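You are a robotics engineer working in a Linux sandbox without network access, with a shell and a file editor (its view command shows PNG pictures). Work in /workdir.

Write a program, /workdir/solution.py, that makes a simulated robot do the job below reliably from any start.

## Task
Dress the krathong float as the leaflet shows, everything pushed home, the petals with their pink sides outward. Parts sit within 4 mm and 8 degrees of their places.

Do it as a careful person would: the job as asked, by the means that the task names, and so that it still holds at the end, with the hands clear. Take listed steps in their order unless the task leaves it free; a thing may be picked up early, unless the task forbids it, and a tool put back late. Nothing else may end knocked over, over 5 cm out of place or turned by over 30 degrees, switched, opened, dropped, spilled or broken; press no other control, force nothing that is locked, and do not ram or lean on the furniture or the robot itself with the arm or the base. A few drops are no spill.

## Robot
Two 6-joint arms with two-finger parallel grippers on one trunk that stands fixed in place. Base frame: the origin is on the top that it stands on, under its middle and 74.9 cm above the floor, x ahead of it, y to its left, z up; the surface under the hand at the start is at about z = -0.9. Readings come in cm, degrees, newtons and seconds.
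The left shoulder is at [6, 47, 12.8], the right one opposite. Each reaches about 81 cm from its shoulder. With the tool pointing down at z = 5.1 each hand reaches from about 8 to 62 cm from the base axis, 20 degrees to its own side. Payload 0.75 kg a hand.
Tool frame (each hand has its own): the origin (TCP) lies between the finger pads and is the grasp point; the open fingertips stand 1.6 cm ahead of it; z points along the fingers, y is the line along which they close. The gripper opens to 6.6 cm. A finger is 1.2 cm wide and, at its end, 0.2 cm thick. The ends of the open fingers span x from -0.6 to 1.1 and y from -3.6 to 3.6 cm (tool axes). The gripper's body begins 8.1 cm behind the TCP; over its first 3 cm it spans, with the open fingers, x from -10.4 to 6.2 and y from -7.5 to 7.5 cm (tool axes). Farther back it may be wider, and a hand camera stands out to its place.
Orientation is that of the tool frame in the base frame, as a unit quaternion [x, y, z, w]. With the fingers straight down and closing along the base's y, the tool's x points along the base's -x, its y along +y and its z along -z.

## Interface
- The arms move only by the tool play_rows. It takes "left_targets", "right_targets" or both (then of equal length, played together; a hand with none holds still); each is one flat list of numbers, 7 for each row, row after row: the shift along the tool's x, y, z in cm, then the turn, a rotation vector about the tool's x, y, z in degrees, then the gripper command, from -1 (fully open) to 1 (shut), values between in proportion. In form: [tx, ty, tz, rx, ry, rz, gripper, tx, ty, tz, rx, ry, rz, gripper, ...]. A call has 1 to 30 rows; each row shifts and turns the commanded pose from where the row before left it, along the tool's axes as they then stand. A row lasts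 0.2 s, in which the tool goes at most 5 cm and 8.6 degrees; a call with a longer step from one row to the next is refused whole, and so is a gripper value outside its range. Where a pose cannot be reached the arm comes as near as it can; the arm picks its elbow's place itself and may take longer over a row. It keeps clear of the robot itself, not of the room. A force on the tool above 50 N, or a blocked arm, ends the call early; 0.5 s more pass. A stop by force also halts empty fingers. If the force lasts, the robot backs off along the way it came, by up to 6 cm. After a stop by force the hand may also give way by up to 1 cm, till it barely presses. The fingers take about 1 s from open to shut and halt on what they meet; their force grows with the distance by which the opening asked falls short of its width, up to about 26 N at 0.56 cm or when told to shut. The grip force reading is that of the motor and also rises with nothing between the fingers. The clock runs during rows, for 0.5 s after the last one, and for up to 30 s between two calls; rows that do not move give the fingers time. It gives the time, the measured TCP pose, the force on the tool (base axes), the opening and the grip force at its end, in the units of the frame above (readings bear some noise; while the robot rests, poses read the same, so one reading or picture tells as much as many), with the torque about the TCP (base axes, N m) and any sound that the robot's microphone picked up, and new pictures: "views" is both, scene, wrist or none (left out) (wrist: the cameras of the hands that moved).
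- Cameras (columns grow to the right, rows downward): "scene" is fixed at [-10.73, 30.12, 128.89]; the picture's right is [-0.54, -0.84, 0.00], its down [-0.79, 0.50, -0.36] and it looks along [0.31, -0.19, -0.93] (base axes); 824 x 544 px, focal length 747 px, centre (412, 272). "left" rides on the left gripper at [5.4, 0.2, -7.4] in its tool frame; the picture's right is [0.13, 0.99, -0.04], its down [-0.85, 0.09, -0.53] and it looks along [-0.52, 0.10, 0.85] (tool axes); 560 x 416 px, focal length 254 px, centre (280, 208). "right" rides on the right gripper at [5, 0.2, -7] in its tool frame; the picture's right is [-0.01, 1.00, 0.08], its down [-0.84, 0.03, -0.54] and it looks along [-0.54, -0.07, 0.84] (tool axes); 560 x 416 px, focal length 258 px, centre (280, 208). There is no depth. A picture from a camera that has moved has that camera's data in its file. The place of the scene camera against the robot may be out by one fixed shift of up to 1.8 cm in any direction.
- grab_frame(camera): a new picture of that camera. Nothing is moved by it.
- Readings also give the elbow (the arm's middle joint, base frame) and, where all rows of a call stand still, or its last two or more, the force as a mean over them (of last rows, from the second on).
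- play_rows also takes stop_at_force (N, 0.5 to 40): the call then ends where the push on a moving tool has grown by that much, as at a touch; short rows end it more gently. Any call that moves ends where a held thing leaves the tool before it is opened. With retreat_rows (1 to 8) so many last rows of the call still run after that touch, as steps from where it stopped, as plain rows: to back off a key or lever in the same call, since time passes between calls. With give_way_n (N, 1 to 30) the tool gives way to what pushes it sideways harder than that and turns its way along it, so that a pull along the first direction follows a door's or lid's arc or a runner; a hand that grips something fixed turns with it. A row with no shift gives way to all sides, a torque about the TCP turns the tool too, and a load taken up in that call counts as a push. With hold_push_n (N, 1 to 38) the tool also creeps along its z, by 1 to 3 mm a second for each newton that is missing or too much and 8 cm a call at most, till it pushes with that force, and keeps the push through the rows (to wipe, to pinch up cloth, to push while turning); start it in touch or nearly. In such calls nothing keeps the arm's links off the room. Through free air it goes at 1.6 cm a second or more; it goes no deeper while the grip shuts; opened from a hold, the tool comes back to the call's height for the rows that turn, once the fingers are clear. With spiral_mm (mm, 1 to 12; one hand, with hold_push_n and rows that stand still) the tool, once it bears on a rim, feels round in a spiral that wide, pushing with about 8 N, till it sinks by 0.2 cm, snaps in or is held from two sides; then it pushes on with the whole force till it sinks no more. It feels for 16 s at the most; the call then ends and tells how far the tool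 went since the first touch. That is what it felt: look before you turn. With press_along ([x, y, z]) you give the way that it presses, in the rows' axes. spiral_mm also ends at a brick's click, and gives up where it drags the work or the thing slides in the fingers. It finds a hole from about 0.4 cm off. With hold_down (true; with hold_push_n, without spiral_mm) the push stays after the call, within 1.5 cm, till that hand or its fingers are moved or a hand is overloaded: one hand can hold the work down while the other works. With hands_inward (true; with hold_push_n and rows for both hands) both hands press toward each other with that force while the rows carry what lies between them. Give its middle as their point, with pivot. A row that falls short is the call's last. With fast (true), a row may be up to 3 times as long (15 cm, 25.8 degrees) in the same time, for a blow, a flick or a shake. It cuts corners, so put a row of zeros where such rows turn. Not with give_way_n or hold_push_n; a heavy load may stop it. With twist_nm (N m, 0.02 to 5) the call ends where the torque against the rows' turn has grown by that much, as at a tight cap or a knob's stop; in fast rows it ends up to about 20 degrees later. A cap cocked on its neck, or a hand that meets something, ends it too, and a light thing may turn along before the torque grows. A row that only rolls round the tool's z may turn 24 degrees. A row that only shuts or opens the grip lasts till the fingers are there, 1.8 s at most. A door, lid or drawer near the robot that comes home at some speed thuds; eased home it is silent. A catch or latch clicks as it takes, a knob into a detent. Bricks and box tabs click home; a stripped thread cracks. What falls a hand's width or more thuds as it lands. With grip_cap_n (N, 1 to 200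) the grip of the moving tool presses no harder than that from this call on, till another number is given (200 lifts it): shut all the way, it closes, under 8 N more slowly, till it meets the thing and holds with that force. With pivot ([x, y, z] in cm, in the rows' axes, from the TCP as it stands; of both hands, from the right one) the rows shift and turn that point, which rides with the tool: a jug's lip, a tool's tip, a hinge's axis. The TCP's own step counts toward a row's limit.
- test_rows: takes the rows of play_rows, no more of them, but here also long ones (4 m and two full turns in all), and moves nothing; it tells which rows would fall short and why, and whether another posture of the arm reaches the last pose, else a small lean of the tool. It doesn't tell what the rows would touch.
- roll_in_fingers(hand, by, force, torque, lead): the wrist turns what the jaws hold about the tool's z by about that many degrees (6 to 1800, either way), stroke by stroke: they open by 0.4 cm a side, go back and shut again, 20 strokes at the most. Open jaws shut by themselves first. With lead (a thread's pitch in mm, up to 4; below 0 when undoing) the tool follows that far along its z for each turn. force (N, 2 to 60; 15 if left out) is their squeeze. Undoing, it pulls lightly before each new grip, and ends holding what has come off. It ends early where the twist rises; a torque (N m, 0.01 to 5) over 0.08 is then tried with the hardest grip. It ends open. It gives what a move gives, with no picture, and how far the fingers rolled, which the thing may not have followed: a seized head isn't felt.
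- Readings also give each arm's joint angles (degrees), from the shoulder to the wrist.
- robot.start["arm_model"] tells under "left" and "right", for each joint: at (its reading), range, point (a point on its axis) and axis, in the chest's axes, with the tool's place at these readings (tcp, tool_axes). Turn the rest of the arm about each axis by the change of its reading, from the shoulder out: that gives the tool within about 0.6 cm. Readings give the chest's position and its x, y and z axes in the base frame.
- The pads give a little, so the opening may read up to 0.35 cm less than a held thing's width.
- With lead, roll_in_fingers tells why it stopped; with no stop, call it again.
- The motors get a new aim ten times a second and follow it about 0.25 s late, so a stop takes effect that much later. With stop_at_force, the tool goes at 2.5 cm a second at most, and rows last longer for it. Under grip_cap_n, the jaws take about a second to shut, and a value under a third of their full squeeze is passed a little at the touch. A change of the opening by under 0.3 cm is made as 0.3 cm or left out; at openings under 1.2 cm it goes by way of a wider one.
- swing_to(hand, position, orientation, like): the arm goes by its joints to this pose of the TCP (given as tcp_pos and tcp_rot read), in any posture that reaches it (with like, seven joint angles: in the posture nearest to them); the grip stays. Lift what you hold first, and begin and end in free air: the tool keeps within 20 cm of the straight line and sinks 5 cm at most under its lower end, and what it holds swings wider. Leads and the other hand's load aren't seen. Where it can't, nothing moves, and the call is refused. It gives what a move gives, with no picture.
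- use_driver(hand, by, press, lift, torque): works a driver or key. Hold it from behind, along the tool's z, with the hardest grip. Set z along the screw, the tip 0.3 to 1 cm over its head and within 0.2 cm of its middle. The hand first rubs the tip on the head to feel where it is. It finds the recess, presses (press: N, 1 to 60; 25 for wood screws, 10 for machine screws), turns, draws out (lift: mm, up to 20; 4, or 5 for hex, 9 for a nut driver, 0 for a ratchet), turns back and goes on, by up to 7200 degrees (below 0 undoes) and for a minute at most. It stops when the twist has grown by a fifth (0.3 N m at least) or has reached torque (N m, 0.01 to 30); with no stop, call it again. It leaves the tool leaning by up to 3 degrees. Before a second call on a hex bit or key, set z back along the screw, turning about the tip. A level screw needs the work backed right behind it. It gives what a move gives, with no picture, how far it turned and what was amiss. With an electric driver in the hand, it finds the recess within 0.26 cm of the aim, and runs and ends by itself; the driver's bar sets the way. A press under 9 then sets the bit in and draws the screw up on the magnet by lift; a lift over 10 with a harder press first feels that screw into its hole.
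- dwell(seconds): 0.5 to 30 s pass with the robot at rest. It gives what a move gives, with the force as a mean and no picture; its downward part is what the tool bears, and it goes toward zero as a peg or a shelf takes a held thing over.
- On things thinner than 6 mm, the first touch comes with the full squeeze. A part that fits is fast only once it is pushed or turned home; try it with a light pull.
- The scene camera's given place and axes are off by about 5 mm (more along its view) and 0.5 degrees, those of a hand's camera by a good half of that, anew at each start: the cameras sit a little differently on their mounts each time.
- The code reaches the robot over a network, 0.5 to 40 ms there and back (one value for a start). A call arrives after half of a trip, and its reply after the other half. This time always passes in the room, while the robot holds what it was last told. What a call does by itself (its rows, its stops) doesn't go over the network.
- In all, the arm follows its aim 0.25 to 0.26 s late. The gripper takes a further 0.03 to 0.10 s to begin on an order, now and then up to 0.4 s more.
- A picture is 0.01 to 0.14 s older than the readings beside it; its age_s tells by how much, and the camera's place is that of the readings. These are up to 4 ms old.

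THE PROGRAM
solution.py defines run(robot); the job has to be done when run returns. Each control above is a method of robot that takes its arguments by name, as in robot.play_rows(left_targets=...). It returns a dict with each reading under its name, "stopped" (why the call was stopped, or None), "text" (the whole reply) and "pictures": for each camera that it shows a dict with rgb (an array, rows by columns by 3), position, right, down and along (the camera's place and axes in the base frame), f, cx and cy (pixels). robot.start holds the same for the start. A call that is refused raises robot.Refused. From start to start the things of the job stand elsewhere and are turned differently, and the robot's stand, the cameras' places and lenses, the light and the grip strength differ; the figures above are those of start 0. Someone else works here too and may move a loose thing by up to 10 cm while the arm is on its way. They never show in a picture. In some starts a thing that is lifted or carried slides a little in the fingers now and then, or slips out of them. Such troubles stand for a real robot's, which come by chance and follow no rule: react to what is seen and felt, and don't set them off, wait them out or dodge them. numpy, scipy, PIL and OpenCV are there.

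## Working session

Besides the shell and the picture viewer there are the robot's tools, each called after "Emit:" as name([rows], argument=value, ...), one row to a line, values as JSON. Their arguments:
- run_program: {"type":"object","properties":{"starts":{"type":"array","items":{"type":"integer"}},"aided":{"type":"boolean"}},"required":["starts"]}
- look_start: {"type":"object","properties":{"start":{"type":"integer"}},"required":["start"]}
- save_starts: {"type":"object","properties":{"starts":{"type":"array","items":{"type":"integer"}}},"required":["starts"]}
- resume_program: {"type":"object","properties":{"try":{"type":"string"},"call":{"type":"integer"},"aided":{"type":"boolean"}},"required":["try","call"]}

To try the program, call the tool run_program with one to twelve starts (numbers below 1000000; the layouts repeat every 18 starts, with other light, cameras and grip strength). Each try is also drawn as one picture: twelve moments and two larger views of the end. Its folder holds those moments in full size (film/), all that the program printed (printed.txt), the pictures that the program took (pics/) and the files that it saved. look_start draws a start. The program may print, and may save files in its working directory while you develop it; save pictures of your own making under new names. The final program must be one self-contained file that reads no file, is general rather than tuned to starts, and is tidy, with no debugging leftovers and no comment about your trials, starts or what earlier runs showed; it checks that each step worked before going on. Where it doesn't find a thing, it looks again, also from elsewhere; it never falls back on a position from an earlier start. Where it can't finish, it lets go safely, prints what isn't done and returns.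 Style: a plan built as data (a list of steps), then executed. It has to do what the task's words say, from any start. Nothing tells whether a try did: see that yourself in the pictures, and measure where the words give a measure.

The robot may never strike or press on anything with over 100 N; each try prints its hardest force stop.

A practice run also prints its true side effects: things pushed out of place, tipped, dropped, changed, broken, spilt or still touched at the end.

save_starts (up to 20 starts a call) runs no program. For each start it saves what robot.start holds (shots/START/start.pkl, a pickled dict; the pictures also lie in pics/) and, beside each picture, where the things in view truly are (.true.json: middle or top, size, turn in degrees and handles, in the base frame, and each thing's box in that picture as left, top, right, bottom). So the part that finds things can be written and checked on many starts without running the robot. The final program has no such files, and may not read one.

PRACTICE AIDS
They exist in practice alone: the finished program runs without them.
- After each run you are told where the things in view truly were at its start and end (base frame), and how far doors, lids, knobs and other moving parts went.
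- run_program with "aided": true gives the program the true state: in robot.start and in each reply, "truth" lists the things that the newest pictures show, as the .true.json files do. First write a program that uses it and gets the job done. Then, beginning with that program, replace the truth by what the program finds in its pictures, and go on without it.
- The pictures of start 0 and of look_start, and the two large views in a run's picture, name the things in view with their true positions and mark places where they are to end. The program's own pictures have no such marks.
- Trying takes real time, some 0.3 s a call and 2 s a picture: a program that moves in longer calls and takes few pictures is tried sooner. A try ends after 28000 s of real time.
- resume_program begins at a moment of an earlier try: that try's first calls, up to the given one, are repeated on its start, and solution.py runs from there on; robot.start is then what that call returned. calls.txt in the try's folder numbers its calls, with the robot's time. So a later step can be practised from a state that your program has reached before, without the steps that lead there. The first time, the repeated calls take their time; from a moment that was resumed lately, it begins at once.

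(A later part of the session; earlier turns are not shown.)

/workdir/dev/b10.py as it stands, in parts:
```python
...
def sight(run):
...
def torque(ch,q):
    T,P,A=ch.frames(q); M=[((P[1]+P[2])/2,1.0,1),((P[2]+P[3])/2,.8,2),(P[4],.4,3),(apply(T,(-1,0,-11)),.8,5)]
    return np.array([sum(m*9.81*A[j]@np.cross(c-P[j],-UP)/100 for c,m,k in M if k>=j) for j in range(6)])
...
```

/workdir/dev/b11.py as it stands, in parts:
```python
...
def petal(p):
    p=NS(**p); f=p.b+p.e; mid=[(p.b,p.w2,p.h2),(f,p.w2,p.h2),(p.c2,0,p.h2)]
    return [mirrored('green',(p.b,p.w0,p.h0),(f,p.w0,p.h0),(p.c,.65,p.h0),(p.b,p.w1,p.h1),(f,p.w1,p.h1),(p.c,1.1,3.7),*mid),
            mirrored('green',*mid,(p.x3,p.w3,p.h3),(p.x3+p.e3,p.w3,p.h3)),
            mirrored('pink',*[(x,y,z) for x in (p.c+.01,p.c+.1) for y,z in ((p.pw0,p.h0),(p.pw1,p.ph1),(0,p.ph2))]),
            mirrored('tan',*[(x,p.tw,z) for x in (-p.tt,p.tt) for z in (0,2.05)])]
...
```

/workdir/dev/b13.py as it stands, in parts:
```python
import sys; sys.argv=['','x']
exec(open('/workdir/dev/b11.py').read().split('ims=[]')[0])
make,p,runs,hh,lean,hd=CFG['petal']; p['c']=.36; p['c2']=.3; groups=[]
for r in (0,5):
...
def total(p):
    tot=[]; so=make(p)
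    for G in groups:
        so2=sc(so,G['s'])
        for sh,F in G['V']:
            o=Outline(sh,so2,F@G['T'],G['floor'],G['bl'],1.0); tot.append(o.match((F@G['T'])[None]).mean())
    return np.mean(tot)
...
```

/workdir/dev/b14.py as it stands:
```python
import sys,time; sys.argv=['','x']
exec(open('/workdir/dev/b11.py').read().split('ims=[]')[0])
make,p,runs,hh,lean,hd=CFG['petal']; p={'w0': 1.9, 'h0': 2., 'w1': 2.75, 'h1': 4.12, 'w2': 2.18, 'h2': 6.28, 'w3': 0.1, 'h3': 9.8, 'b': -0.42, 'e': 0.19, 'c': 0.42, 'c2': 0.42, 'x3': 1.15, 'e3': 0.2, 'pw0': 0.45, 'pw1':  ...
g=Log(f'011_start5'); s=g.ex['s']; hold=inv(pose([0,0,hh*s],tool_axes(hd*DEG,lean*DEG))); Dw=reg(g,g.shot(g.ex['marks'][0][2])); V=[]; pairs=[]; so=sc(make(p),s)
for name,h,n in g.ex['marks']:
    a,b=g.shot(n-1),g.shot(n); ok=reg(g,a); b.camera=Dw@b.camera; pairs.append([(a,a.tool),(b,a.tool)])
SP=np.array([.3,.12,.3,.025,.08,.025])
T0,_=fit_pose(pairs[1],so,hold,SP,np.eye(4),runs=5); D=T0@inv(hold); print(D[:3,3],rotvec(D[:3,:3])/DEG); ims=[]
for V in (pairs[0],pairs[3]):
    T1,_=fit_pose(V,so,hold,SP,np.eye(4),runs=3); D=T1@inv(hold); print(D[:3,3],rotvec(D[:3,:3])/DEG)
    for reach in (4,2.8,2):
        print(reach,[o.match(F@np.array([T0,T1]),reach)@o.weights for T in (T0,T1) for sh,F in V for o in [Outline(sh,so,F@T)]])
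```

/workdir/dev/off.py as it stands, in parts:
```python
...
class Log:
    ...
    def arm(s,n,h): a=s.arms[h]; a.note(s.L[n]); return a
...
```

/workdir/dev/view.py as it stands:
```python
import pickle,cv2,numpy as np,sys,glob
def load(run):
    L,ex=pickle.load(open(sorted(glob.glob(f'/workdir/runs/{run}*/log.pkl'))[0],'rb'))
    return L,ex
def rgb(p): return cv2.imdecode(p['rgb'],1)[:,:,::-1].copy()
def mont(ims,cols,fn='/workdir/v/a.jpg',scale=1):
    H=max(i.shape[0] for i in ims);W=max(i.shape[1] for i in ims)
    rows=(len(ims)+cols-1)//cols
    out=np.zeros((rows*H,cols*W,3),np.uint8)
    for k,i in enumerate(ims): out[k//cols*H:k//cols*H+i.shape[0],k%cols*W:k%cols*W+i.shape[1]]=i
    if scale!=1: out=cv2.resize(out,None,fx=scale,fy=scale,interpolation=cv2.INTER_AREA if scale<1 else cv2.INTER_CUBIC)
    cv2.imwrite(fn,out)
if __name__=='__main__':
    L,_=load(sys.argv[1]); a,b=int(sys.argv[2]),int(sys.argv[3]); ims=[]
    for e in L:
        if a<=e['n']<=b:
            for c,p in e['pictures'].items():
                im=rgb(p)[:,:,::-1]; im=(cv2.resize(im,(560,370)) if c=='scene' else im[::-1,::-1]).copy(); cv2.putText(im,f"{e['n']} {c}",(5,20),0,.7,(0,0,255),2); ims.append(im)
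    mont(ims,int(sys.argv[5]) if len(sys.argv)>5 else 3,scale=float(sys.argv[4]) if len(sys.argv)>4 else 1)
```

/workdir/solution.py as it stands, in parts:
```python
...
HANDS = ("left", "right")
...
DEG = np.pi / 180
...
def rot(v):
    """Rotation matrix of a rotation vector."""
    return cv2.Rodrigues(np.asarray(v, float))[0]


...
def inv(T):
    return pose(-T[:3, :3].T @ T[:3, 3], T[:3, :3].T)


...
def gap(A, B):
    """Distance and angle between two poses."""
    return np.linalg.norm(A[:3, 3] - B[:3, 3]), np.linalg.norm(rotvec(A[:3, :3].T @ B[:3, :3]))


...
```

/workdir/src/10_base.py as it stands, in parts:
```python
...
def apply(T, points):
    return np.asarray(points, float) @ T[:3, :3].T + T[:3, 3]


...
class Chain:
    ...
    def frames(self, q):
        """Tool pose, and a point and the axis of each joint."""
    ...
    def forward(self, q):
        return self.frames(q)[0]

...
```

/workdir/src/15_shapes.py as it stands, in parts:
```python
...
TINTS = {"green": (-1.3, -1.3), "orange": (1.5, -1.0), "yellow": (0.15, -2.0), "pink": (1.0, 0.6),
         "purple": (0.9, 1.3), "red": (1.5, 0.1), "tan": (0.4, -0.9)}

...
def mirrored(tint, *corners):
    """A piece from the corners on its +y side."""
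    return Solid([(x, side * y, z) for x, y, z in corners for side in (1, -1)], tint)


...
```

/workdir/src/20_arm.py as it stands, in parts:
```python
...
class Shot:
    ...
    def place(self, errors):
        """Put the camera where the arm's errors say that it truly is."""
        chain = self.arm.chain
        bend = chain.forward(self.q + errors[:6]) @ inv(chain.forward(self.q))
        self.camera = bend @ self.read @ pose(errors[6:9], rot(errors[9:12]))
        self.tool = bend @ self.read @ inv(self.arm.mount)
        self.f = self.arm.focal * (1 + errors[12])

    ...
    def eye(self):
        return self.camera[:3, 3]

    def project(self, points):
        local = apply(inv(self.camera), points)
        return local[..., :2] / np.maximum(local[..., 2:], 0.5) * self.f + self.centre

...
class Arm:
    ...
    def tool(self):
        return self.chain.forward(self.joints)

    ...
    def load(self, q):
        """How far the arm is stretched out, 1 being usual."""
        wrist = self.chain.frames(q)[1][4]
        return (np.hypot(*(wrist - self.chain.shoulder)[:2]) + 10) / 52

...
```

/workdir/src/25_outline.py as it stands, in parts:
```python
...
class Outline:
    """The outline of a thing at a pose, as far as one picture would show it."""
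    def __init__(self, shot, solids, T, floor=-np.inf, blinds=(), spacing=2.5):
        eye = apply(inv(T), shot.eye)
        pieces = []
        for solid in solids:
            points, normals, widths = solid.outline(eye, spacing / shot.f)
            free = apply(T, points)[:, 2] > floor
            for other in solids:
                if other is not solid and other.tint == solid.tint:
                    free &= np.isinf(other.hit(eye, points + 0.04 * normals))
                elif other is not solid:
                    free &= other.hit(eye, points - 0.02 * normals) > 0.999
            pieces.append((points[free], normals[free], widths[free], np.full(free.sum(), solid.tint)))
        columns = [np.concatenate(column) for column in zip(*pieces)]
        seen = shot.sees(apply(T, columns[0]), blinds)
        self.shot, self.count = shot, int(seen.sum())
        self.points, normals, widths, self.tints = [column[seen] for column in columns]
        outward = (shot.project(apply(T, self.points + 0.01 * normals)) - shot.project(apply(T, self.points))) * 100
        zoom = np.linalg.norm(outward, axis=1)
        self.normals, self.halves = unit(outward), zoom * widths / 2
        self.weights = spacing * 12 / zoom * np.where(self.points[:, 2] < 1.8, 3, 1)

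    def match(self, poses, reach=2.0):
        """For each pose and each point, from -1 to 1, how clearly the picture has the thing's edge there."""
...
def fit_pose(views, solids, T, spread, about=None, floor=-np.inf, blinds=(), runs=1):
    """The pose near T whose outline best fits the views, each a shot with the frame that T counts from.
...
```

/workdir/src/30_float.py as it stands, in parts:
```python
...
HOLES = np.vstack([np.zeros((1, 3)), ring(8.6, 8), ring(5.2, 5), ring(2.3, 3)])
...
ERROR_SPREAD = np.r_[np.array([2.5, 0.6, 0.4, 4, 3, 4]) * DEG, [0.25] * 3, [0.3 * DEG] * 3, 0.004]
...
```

```bash
cd /workdir && cat >> dev/b14.py <<'E'
V=pairs[0]; T1,_=fit_pose(V,so,hold,SP,np.eye(4),runs=3); sh,F=V[0]; ims=[]
for T in (T0,T1):
    o=Outline(sh,so,F@T); m=o.match((F@T)[None])[0]; px=sh.project(apply(F@T,o.points)); k=7
    im=cv2.resize((255*(sh.rgb/255.)**.7).astype(np.uint8)[:,:,::-1],None,fx=k,fy=k,interpolation=cv2.INTER_CUBIC)
    for q,v in zip((px+.5)*k,m): cv2.circle(im,(int(q[0]),int(q[1])),2,(0,0,255) if v<.3 else (0,255,255) if v<.55 else (255,0,255),-1)
    ims+=[im[85*k:215*k,270*k:330*k][::-1,::-1],im[215*k:345*k,270*k:330*k][::-1,::-1]]
mont(ims,4,scale=.9)
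E
python dev/b14.py >/dev/null
```

```text
(no output)
```

View /workdir/v/a.jpg

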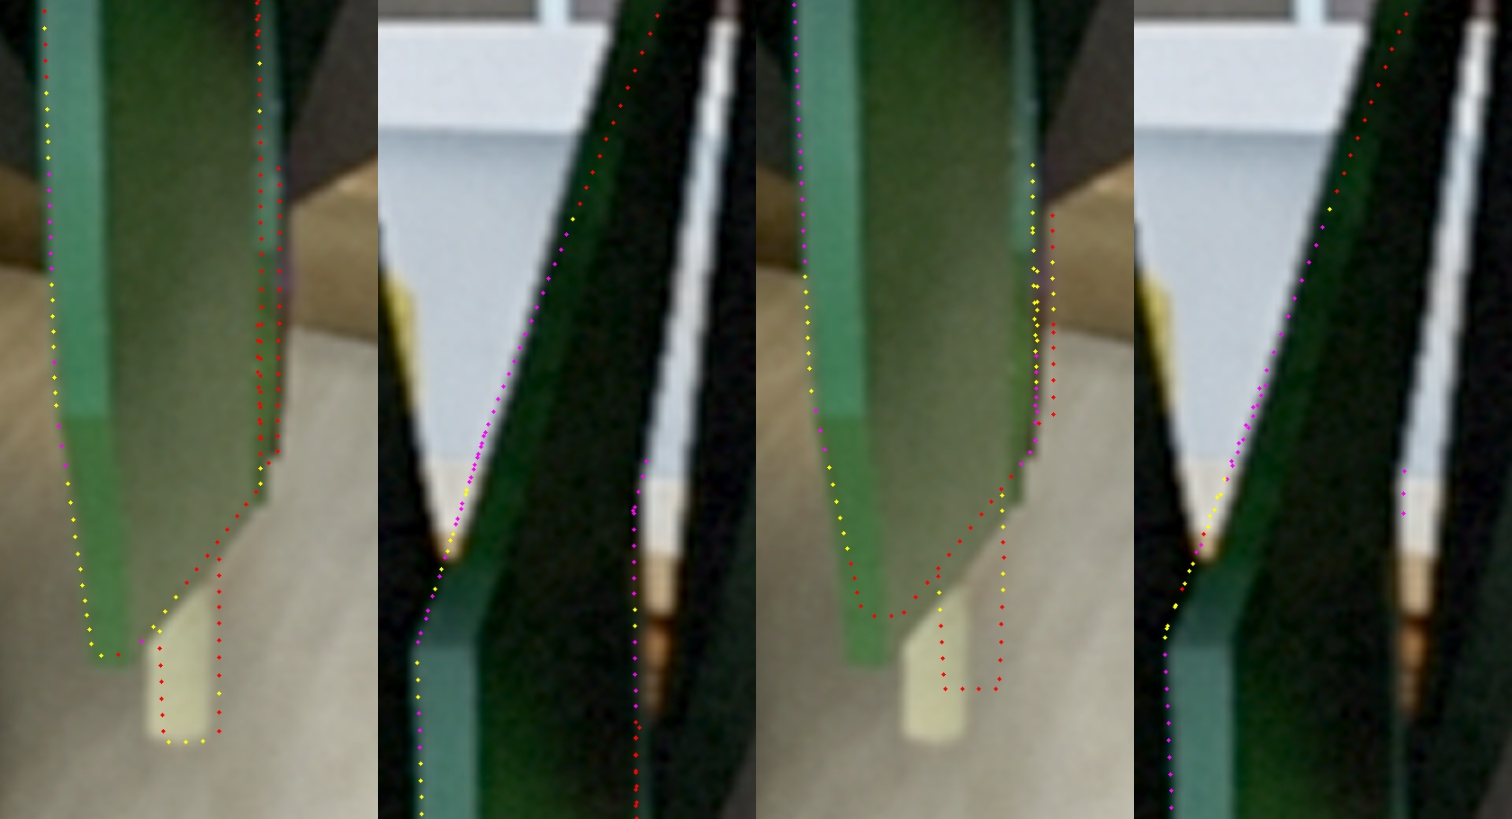

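```bash
cd /workdir && python - <<'E'
s=open('/workdir/src/25_outline.py').read()
s=s.replace("np.where(self.points[:, 2] < 1.8, 3, 1)","np.where(self.points[:, 2] < 2.1, 3, 1) * (1 + np.abs(normals[:, 2]))")
open('/workdir/src/25_outline.py','w').write(s)
s=open('/workdir/src/15_shapes.py').read()
s=s.replace('"tan": (0.4, -0.9)','"tan": (0.45, -1.4)')
open('/workdir/src/15_shapes.py','w').write(s)
s=open('/workdir/dev/b11.py').read()
s=s.replace("(p.c,.65,p.h0),(p.b,p.w1,p.h1),(f,p.w1,p.h1),(p.c,1.1,3.7),*mid),","(p.c0,0,p.h0),(p.b,p.w1,p.h1),(f,p.w1,p.h1),*mid),\n            mirrored('green',*[(x,y,z) for x in (p.c-.1,p.c) for y,z in ((p.lw0,p.h0),(p.lw1,p.lh1),(0,p.h2))]),")
s=s.replace("(p.c+.01,p.c+.1)","(p.c+.005,p.c+p.pt)")
open('/workdir/dev/b11.py','w').write(s)
s=open('/workdir/dev/b13.py').read()
s=s.replace("p['c']=.36; p['c2']=.3;","p.update(c=.47,c0=.42,c2=.42,b=-.4,lw0=.65,lw1=1.25,lh1=3.8,pt=.05,x3=1.08,e3=.2,w1=2.75,tw=.55,tt=.17);")
s=s.replace("tot.append(o.match((F@G['T'])[None]).mean())","tot.append(o.match((F@G['T'])[None])[0]@o.weights/o.weights.sum())")
open('/workdir/dev/b13.py','w').write(s)
E
python dev/b13.py
```

```text
0.5616774500175361 {'w0': 1.89, 'h0': 2.0, 'w1': 2.75, 'h1': 4.19, 'w2': 2.17, 'h2': 6.25, 'w3': 0.1, 'h3': 9.7, 'b': -0.4, 'e': 0.24, 'c': 0.47, 'c2': 0.49, 'x3': 0.99, 'e3': 0.25, 'pw0': 0.49, 'pw1': 0.86, 'ph1': 3.57, 'ph2': 5.21, 'tw': 0.5, 'tt': 0.17, 'c0': 0.52, 'lw0': 0.7, 'lw1': 1.32, 'lh1': 3.8, 'pt': 0.01}
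[ 0.03 -0.16  0.01] [-2.16 -0.37 -0.  ] [0.53 0.54]
[ 0.   -0.01 -0.01] [-0.31 -0.02 -0.01] [0.5 0.6]
[0.01 0.02 0.01] [-0.21 -0.06 -0.12] [0.47 0.59]
[-0.02 -0.01 -0.  ] [ 0.17  0.53 -0.56] [0.54 0.6 ]
[-0.06 -0.11  0.1 ] [0.22 0.78 0.25] [0.56 0.56]
[ 0.01 -0.    0.02] [ 0.6   0.13 -0.35] [0.45 0.56]
[ 0.01  0.01 -0.02] [-0.1  -0.25  0.24] [0.41 0.63]
[ 0.02 -0.02 -0.06] [-0.01  0.09 -0.18] [0.45 0.66]
[ 0.13  0.08 -0.06] [ 0.13 -0.78 -2.36] [0.41 0.54]
[ 0.08  0.   -0.01] [-0.95 -0.69 -0.57] [0.52 0.56]
```

```bash
cd /workdir && cat dev/e2.py; python - <<'E'
import pickle
L=pickle.load(open('/workdir/runs/005_start0/log.pkl','rb')); print(len(L), L[3].keys(), [ (k,type(v)) for k,v in list(L[0]['pictures'].values())[0].items()], sum(len(e['pictures']) for e in L))
E
```

```text
def run(robot):
    b=Bot(robot)
    b.move('left',[25,25,25],tag='away')
    h='right'; K=Kin(robot.start,h)
    r=b.move(h,[35,-1,14],tool(55,0),views='wrist',tag='top')
    q0=K.ik(*b.cmd[h],np.radians(np.array(r[h+'_joint angles'])[IDX]))
    for j,st in enumerate([.25,.4,.5,.6,.6,.8]):
        for n,k in enumerate([1,2,3,4,5,6,5,4,3,2,1,0,-1,-2,-3,-4,-5,-6,-5,-4,-3,-2,-1,0]):
            q=q0.copy(); q[j]+=np.radians(st*k)
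            b.move(h,*K.fk(q),views='wrist' if n%3==2 else 'none',tag=f'j{j}')
    rng=np.random.default_rng(0)
    for h,hd in (('right',55),('left',-55)):
        for i in range(22):
            lean=rng.uniform(0,40); yaw=hd+rng.uniform(-40,40); roll=rng.uniform(-110,110)
            R=tool(yaw,lean)@Rz(roll)
            v=R@[-.5,0,.86]; o=np.array([36,1,3])-v*rng.uniform(19,25)
            p=o-R@[5.2,0,-7.2]; p[2]=max(p[2],11)
            b.move(h,p,R,views='wrist',tag='rand',still=2)
        b.move(h,[25,-25*np.sign(hd),25],tool(0),tag='away')
    b.save()
193 dict_keys(['stopped', 'text', 'time', 'left_tcp_pos', 'left_tcp_rot', 'left_contact_force', 'left_wrist_torque', 'left_grip_width', 'left_grasp_force', 'left_joint angles', 'left_elbow', 'right_tcp_pos', 'right_tcp_rot', 'right_contact_force', 'right_wrist_torque', 'right_grip_width', 'right_grasp_force', 'right_joint angles', 'right_elbow', "right joints allow a turn about the tool's z of", 'chest position', 'chest axes', 'truth', 'pictures', 'tag', 'cmd']) [('position', <class 'numpy.ndarray'>), ('right', <class 'numpy.ndarray'>), ('down', <class 'numpy.ndarray'>), ('along', <class 'numpy.ndarray'>), ('f', <class 'float'>), ('cx', <class 'float'>), ('cy', <class 'float'>), ('age_s', <class 'float'>), ('rgb', <class 'numpy.ndarray'>)] 96
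```

```bash
cd /workdir && python - <<'E'
s=open('/workdir/dev/view.py').read()
s=s.replace("    L,ex=pickle.load(open(sorted(glob.glob(f'/workdir/runs/{run}*/log.pkl'))[0],'rb'))\n    return L,ex","    x=pickle.load(open(sorted(glob.glob(f'/workdir/runs/{run}*/log.pkl'))[0],'rb'))\n    return x if isinstance(x,tuple) else (x,{})")
open('/workdir/dev/view.py','w').write(s)
E
cat > dev/b15.py <<'E'
exec(open('/workdir/dev/b10.py').read().split('FE=')[0])
for run in sys.argv[1:]:
    g,S,top,s=sight(run); print(run,len(S))
    for h in HANDS:
        Q=[];A=[];R=[];own=[];D=[];TQ=[]
        for k,(sh,px,ho) in enumerate([x for x in S if x[0].arm.hand==h]):
            P=apply(top,HOLES[ho]*s); e=sh.arm.errors; sh.place(e); p0=sh.project(P); J=[]
            for j in range(13): sh.place(e+np.eye(13)[j]*1e-4); J.append((sh.project(P)-p0).ravel()/1e-4)
            Q.append(sh.q);A.append(np.array(J).T);R.append((px-p0).ravel());own+=[k]*len(R[-1]); D.append(sh.d); TQ.append(torque(sh.arm.chain,sh.q+e[:6]))
        Q=np.array(Q);A=np.vstack(A);R=np.concatenate(R);own=np.array(own); D=np.array(D); TQ=np.array(TQ); dq=Q[:,None]-Q[None]; out={}
        KS={'none':[0*np.eye(len(Q))]*6}
        for l in (15,30,60): KS[f'joint{l}']=[np.exp(-.5*(dq[...,j]/l/DEG)**2) for j in range(6)]; KS[f'full{l}']=[np.exp(-.5*((dq/l/DEG/[1,1,1,1,1,2])**2).sum(2))]*6
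        KS['dir']=[.1*np.outer(D[:,j],D[:,j]) for j in range(6)]; KS['j30+dir']=[a+b for a,b in zip(KS['dir'],KS['joint30'])]
        KS['+flex']=[a+np.outer(TQ[:,j],TQ[:,j])/[1,10,5,1,1,1][j]**2*10 for j,a in enumerate(KS['j30+dir'])]
        for name,K in KS.items():
            C=.12**2*np.eye(len(R))+(A*ERROR_SPREAD**2)@A.T+sum((K[j]*(.15*DEG)**2+np.eye(len(Q))*(.03*DEG)**2)[own][:,own]*np.outer(A[:,j],A[:,j]) for j in range(6))
            Ci=np.linalg.inv(C); al=Ci@R; err=[np.linalg.norm(np.linalg.solve(Ci[np.ix_(own==k,own==k)],al[own==k]).reshape(-1,2).mean(0)) for k in range(len(Q))]
            out[name]=round(float(np.sqrt(np.mean(np.square(err)))),2)
        print(h,len(Q),out)
E
time python dev/b15.py 005_start0 005_start14 011_start0
```

```text
Traceback (most recent call last):
  File "/workdir/dev/b15.py", line 3, in <module>
    g,S,top,s=sight(run); print(run,len(S))
              ~~~~~^^^^^
  File "<string>", line 6, in sight
  File "<string>", line 8, in dec
  File "/workdir/dev/view.py", line 5, in rgb
    def rgb(p): return cv2.imdecode(p['rgb'],1)[:,:,::-1].copy()
                       ~~~~~~~~~~~~^^^^^^^^^^^^
cv2.error: OpenCV(4.12.0) /io/opencv/modules/imgcodecs/src/loadsave.cpp:1268: error: (-215:Assertion failed) buf.checkVector(1, CV_8U) > 0 in function 'imdecode_'


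real	0m0.432s
user	0m0.539s
sys	0m0.064s
```

```bash
cd /workdir && sed -i "s/def rgb(p): return /def rgb(p): return p['rgb'] if p['rgb'].ndim==3 else /" dev/view.py && time python dev/b15.py 005_start0 005_start14 011_start0
```

```text
005_start0 53
left 20 {'none': 0.62, 'joint15': 0.94, 'full15': 0.87, 'joint30': 0.78, 'full30': 0.84, 'joint60': 0.63, 'full60': 0.78, 'dir': 0.65, 'j30+dir': 0.82, '+flex': 0.9}
right 33 {'none': 0.82, 'joint15': 0.82, 'full15': 0.74, 'joint30': 0.79, 'full30': 0.5, 'joint60': 0.81, 'full60': 0.45, 'dir': 0.83, 'j30+dir': 0.82, '+flex': 0.84}
005_start14 52
left 20 {'none': 0.66, 'joint15': 0.78, 'full15': 0.87, 'joint30': 0.69, 'full30': 0.73, 'joint60': 0.64, 'full60': 0.55, 'dir': 0.72, 'j30+dir': 0.69, '+flex': 0.76}
right 32 {'none': 0.96, 'joint15': 1.15, 'full15': 0.92, 'joint30': 1.05, 'full30': 0.63, 'joint60': 1.01, 'full60': 0.51, 'dir': 1.02, 'j30+dir': 1.12, '+flex': 1.16}
011_start0 23
left 13 {'none': 0.42, 'joint15': 0.7, 'full15': 0.55, 'joint30': 0.58, 'full30': 0.39, 'joint60': 0.5, 'full60': 0.42, 'dir': 0.48, 'j30+dir': 0.66, '+flex': 0.68}
right 10 {'none': 0.65, 'joint15': 1.13, 'full15': 0.85, 'joint30': 1.15, 'full30': 0.79, 'joint60': 0.9, 'full60': 0.72, 'dir': 0.71, 'j30+dir': 1.15, '+flex': 1.33}
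real	0m11.831s
user	0m14.316s
sys	0m0.237s
```

```bash
cd /workdir && cat > dev/b15.py <<'E'
exec(open('/workdir/dev/b10.py').read().split('FE=')[0])
def links(ch,q):
    R=np.eye(3); out=[R]
    for i in range(6): R=R@rot(ch.axes[i]*(q[i]-ch.at[i])); out.append(R)
    return out
for run in sys.argv[1:]:
    g,S,top,s=sight(run); print(run,len(S))
    for h in HANDS:
        Q=[];A=[];R=[];own=[];D=[];TQ=[];GT=[];GR=[];X=[]
        for k,(sh,px,ho) in enumerate([x for x in S if x[0].arm.hand==h]):
            P=apply(top,HOLES[ho]*s); e=sh.arm.errors; sh.place(e); p0=sh.project(P); J=[]; ch=sh.arm.chain; Rs=links(ch,sh.q+e[:6]); pts=ch.frames(sh.q+e[:6])[1]
            GT.append(np.array([(sh.project(P-1e-4*Rs[i][:,a])-p0).ravel()/1e-4 for i in range(6) for a in range(3)]).T)
            GR.append(np.array([(sh.project(P-1e-4*np.cross(Rs[i][:,a],P-pts[i]))-p0).ravel()/1e-4 for i in range(6) for a in range(3)]).T); X.append(sh.tool[:3,3])
            for j in range(13): sh.place(e+np.eye(13)[j]*1e-4); J.append((sh.project(P)-p0).ravel()/1e-4)
            Q.append(sh.q);A.append(np.array(J).T);R.append((px-p0).ravel());own+=[k]*len(R[-1]); D.append(sh.d); TQ.append(torque(sh.arm.chain,sh.q+e[:6]))
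        Q=np.array(Q);A=np.vstack(A);R=np.concatenate(R);own=np.array(own); D=np.array(D); TQ=np.array(TQ); GT=np.vstack(GT); GR=np.vstack(GR); dq=Q[:,None]-Q[None]; out={}; X=np.array(X)
        A6=A[:,:6]; lin=lambda F:F@F.T
        KS={'none':0,'full60':np.exp(-.5*((dq/60/DEG/[1,1,1,1,1,2])**2).sum(2))[own][:,own]*lin(A6*.15*DEG),'T':lin(GT*.1),'R':lin(GR*.2*DEG),'dir':lin(A6*D[own]*.03*DEG),'flex':lin(A6*TQ[own]/[1,10,5,1,1,1]*.01),'gain':lin(A6*Q[own]*.005),
            'xyz':np.exp(-.5*((X[:,None]-X)**2).sum(2)/15**2)[own][:,own]*lin(GT[:,:3]*.15)}
        KS['TR']=KS['T']+KS['R']; KS['TRd']=KS['TR']+KS['dir']; KS['TRdf']=KS['TRd']+KS['flex']; KS['all']=KS['TRdf']+KS['full60']
        for name,K in KS.items():
            C=.1**2*np.eye(len(R))+(A*ERROR_SPREAD**2)@A.T+K+(own[:,None]==own)*lin(A6*.02*DEG)
            Ci=np.linalg.inv(C); al=Ci@R; err=[np.linalg.norm(np.linalg.solve(Ci[np.ix_(own==k,own==k)],al[own==k]).reshape(-1,2).mean(0)) for k in range(len(Q))]
            out[name]=(round(float(np.sqrt(np.mean(np.square(err)))),2),int(R@al+np.linalg.slogdet(C/.01)[1]))
        print(h,len(Q),out)
E
time python dev/b15.py 005_start0 005_start14
```

```text
005_start0 53
left 20 {'none': (0.59, 1375), 'full60': (0.78, 1040), 'T': (0.26, 819), 'R': (0.65, 1092), 'dir': (0.61, 1388), 'flex': (0.63, 1343), 'gain': (0.59, 1340), 'xyz': (0.37, 830), 'TR': (0.33, 828), 'TRd': (0.35, 839), 'TRdf': (0.35, 849), 'all': (0.47, 901)}
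right 33 {'none': (0.79, 1510), 'full60': (0.45, 1282), 'T': (0.59, 1287), 'R': (0.47, 1320), 'dir': (0.8, 1502), 'flex': (0.82, 1515), 'gain': (0.79, 1493), 'xyz': (0.49, 1230), 'TR': (0.4, 1176), 'TRd': (0.41, 1186), 'TRdf': (0.42, 1187), 'all': (0.47, 1241)}
005_start14 52
left 20 {'none': (0.61, 898), 'full60': (0.55, 814), 'T': (0.38, 737), 'R': (0.36, 734), 'dir': (0.66, 906), 'flex': (0.67, 910), 'gain': (0.58, 903), 'xyz': (0.43, 766), 'TR': (0.28, 718), 'TRd': (0.28, 730), 'TRdf': (0.27, 739), 'all': (0.35, 807)}
right 32 {'none': (0.91, 1810), 'full60': (0.52, 1673), 'T': (0.68, 1734), 'R': (0.45, 1618), 'dir': (0.97, 1811), 'flex': (0.95, 1794), 'gain': (0.95, 1810), 'xyz': (0.61, 1676), 'TR': (0.43, 1614), 'TRd': (0.51, 1613), 'TRdf': (0.52, 1614), 'all': (0.62, 1681)}
real	0m9.745s
user	0m12.125s
sys	0m0.167s
```

```bash
cd /workdir
python - <<'E'
import sys; sys.argv=['']
exec(open('/workdir/dev/off.py').read())
g=Log('011_start0'); a=g.arms['left']; print(a.chain.limits/DEG, g.arms['right'].chain.limits[0]/DEG,a.chain.axes[0],g.arms['right'].chain.axes[0]); d=[]
for n in range(1,len(g.L),7):
    for h in HANDS: a=g.arm(n,h); x=gap(a.read,a.chain.forward(a.q)); d.append((x[0],x[1]/DEG))
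print(np.percentile(d,[50,90,100],axis=0).round(3).tolist(), [(p['cx'],p['cy']) for p in Log('011_start5').L[0]['pictures'].values()])
print(g.L[5]['text'][-600:])
E
```

```text
[[-175.  175.]
 [-104.   70.]
 [   2.  178.]
 [-175.  175.]
 [-105.  126.]
 [-175.  175.]] [-175.  175.] [ 0.  0. -1.] [0. 0. 1.]
[[0.007, 0.053], [0.011, 0.096], [0.018, 0.124]] [(412.0, 272.0), (280.0, 208.0), (280.0, 208.0)]
_grip_width: 6.59
left_grasp_force: 0.1
left_joint angles: [59.3, 20.4, 0.0, 78.4, -0.5, 66.9, 2.2]
left_elbow: [14.21, 33.2, 38.88]
right_tcp_pos: [21.88, -23.91, 24.08]
right_tcp_rot: [-0.463, 0.882, 0.041, 0.079]
right_contact_force: [3.4, 5.2, 4.3]
right_wrist_torque: [-0.27, 0.07, -0.03]
right_grip_width: 6.59
right_grasp_force: 0.2
right_joint angles: [55.5, -21.6, 0.0, 109.9, 0.0, 81.5, 0.1]
right_elbow: [2.9, -51.51, 42.88]
left joints allow a turn about the tool's z of: [170.0, -170.0]
chest position: [-0.02, -0.01, 12.8]
chest axes: [[1.0, 0.0, 0.0], [0.0, 1.0, 0.0], [0.0, 0.0, 1.0]]
```

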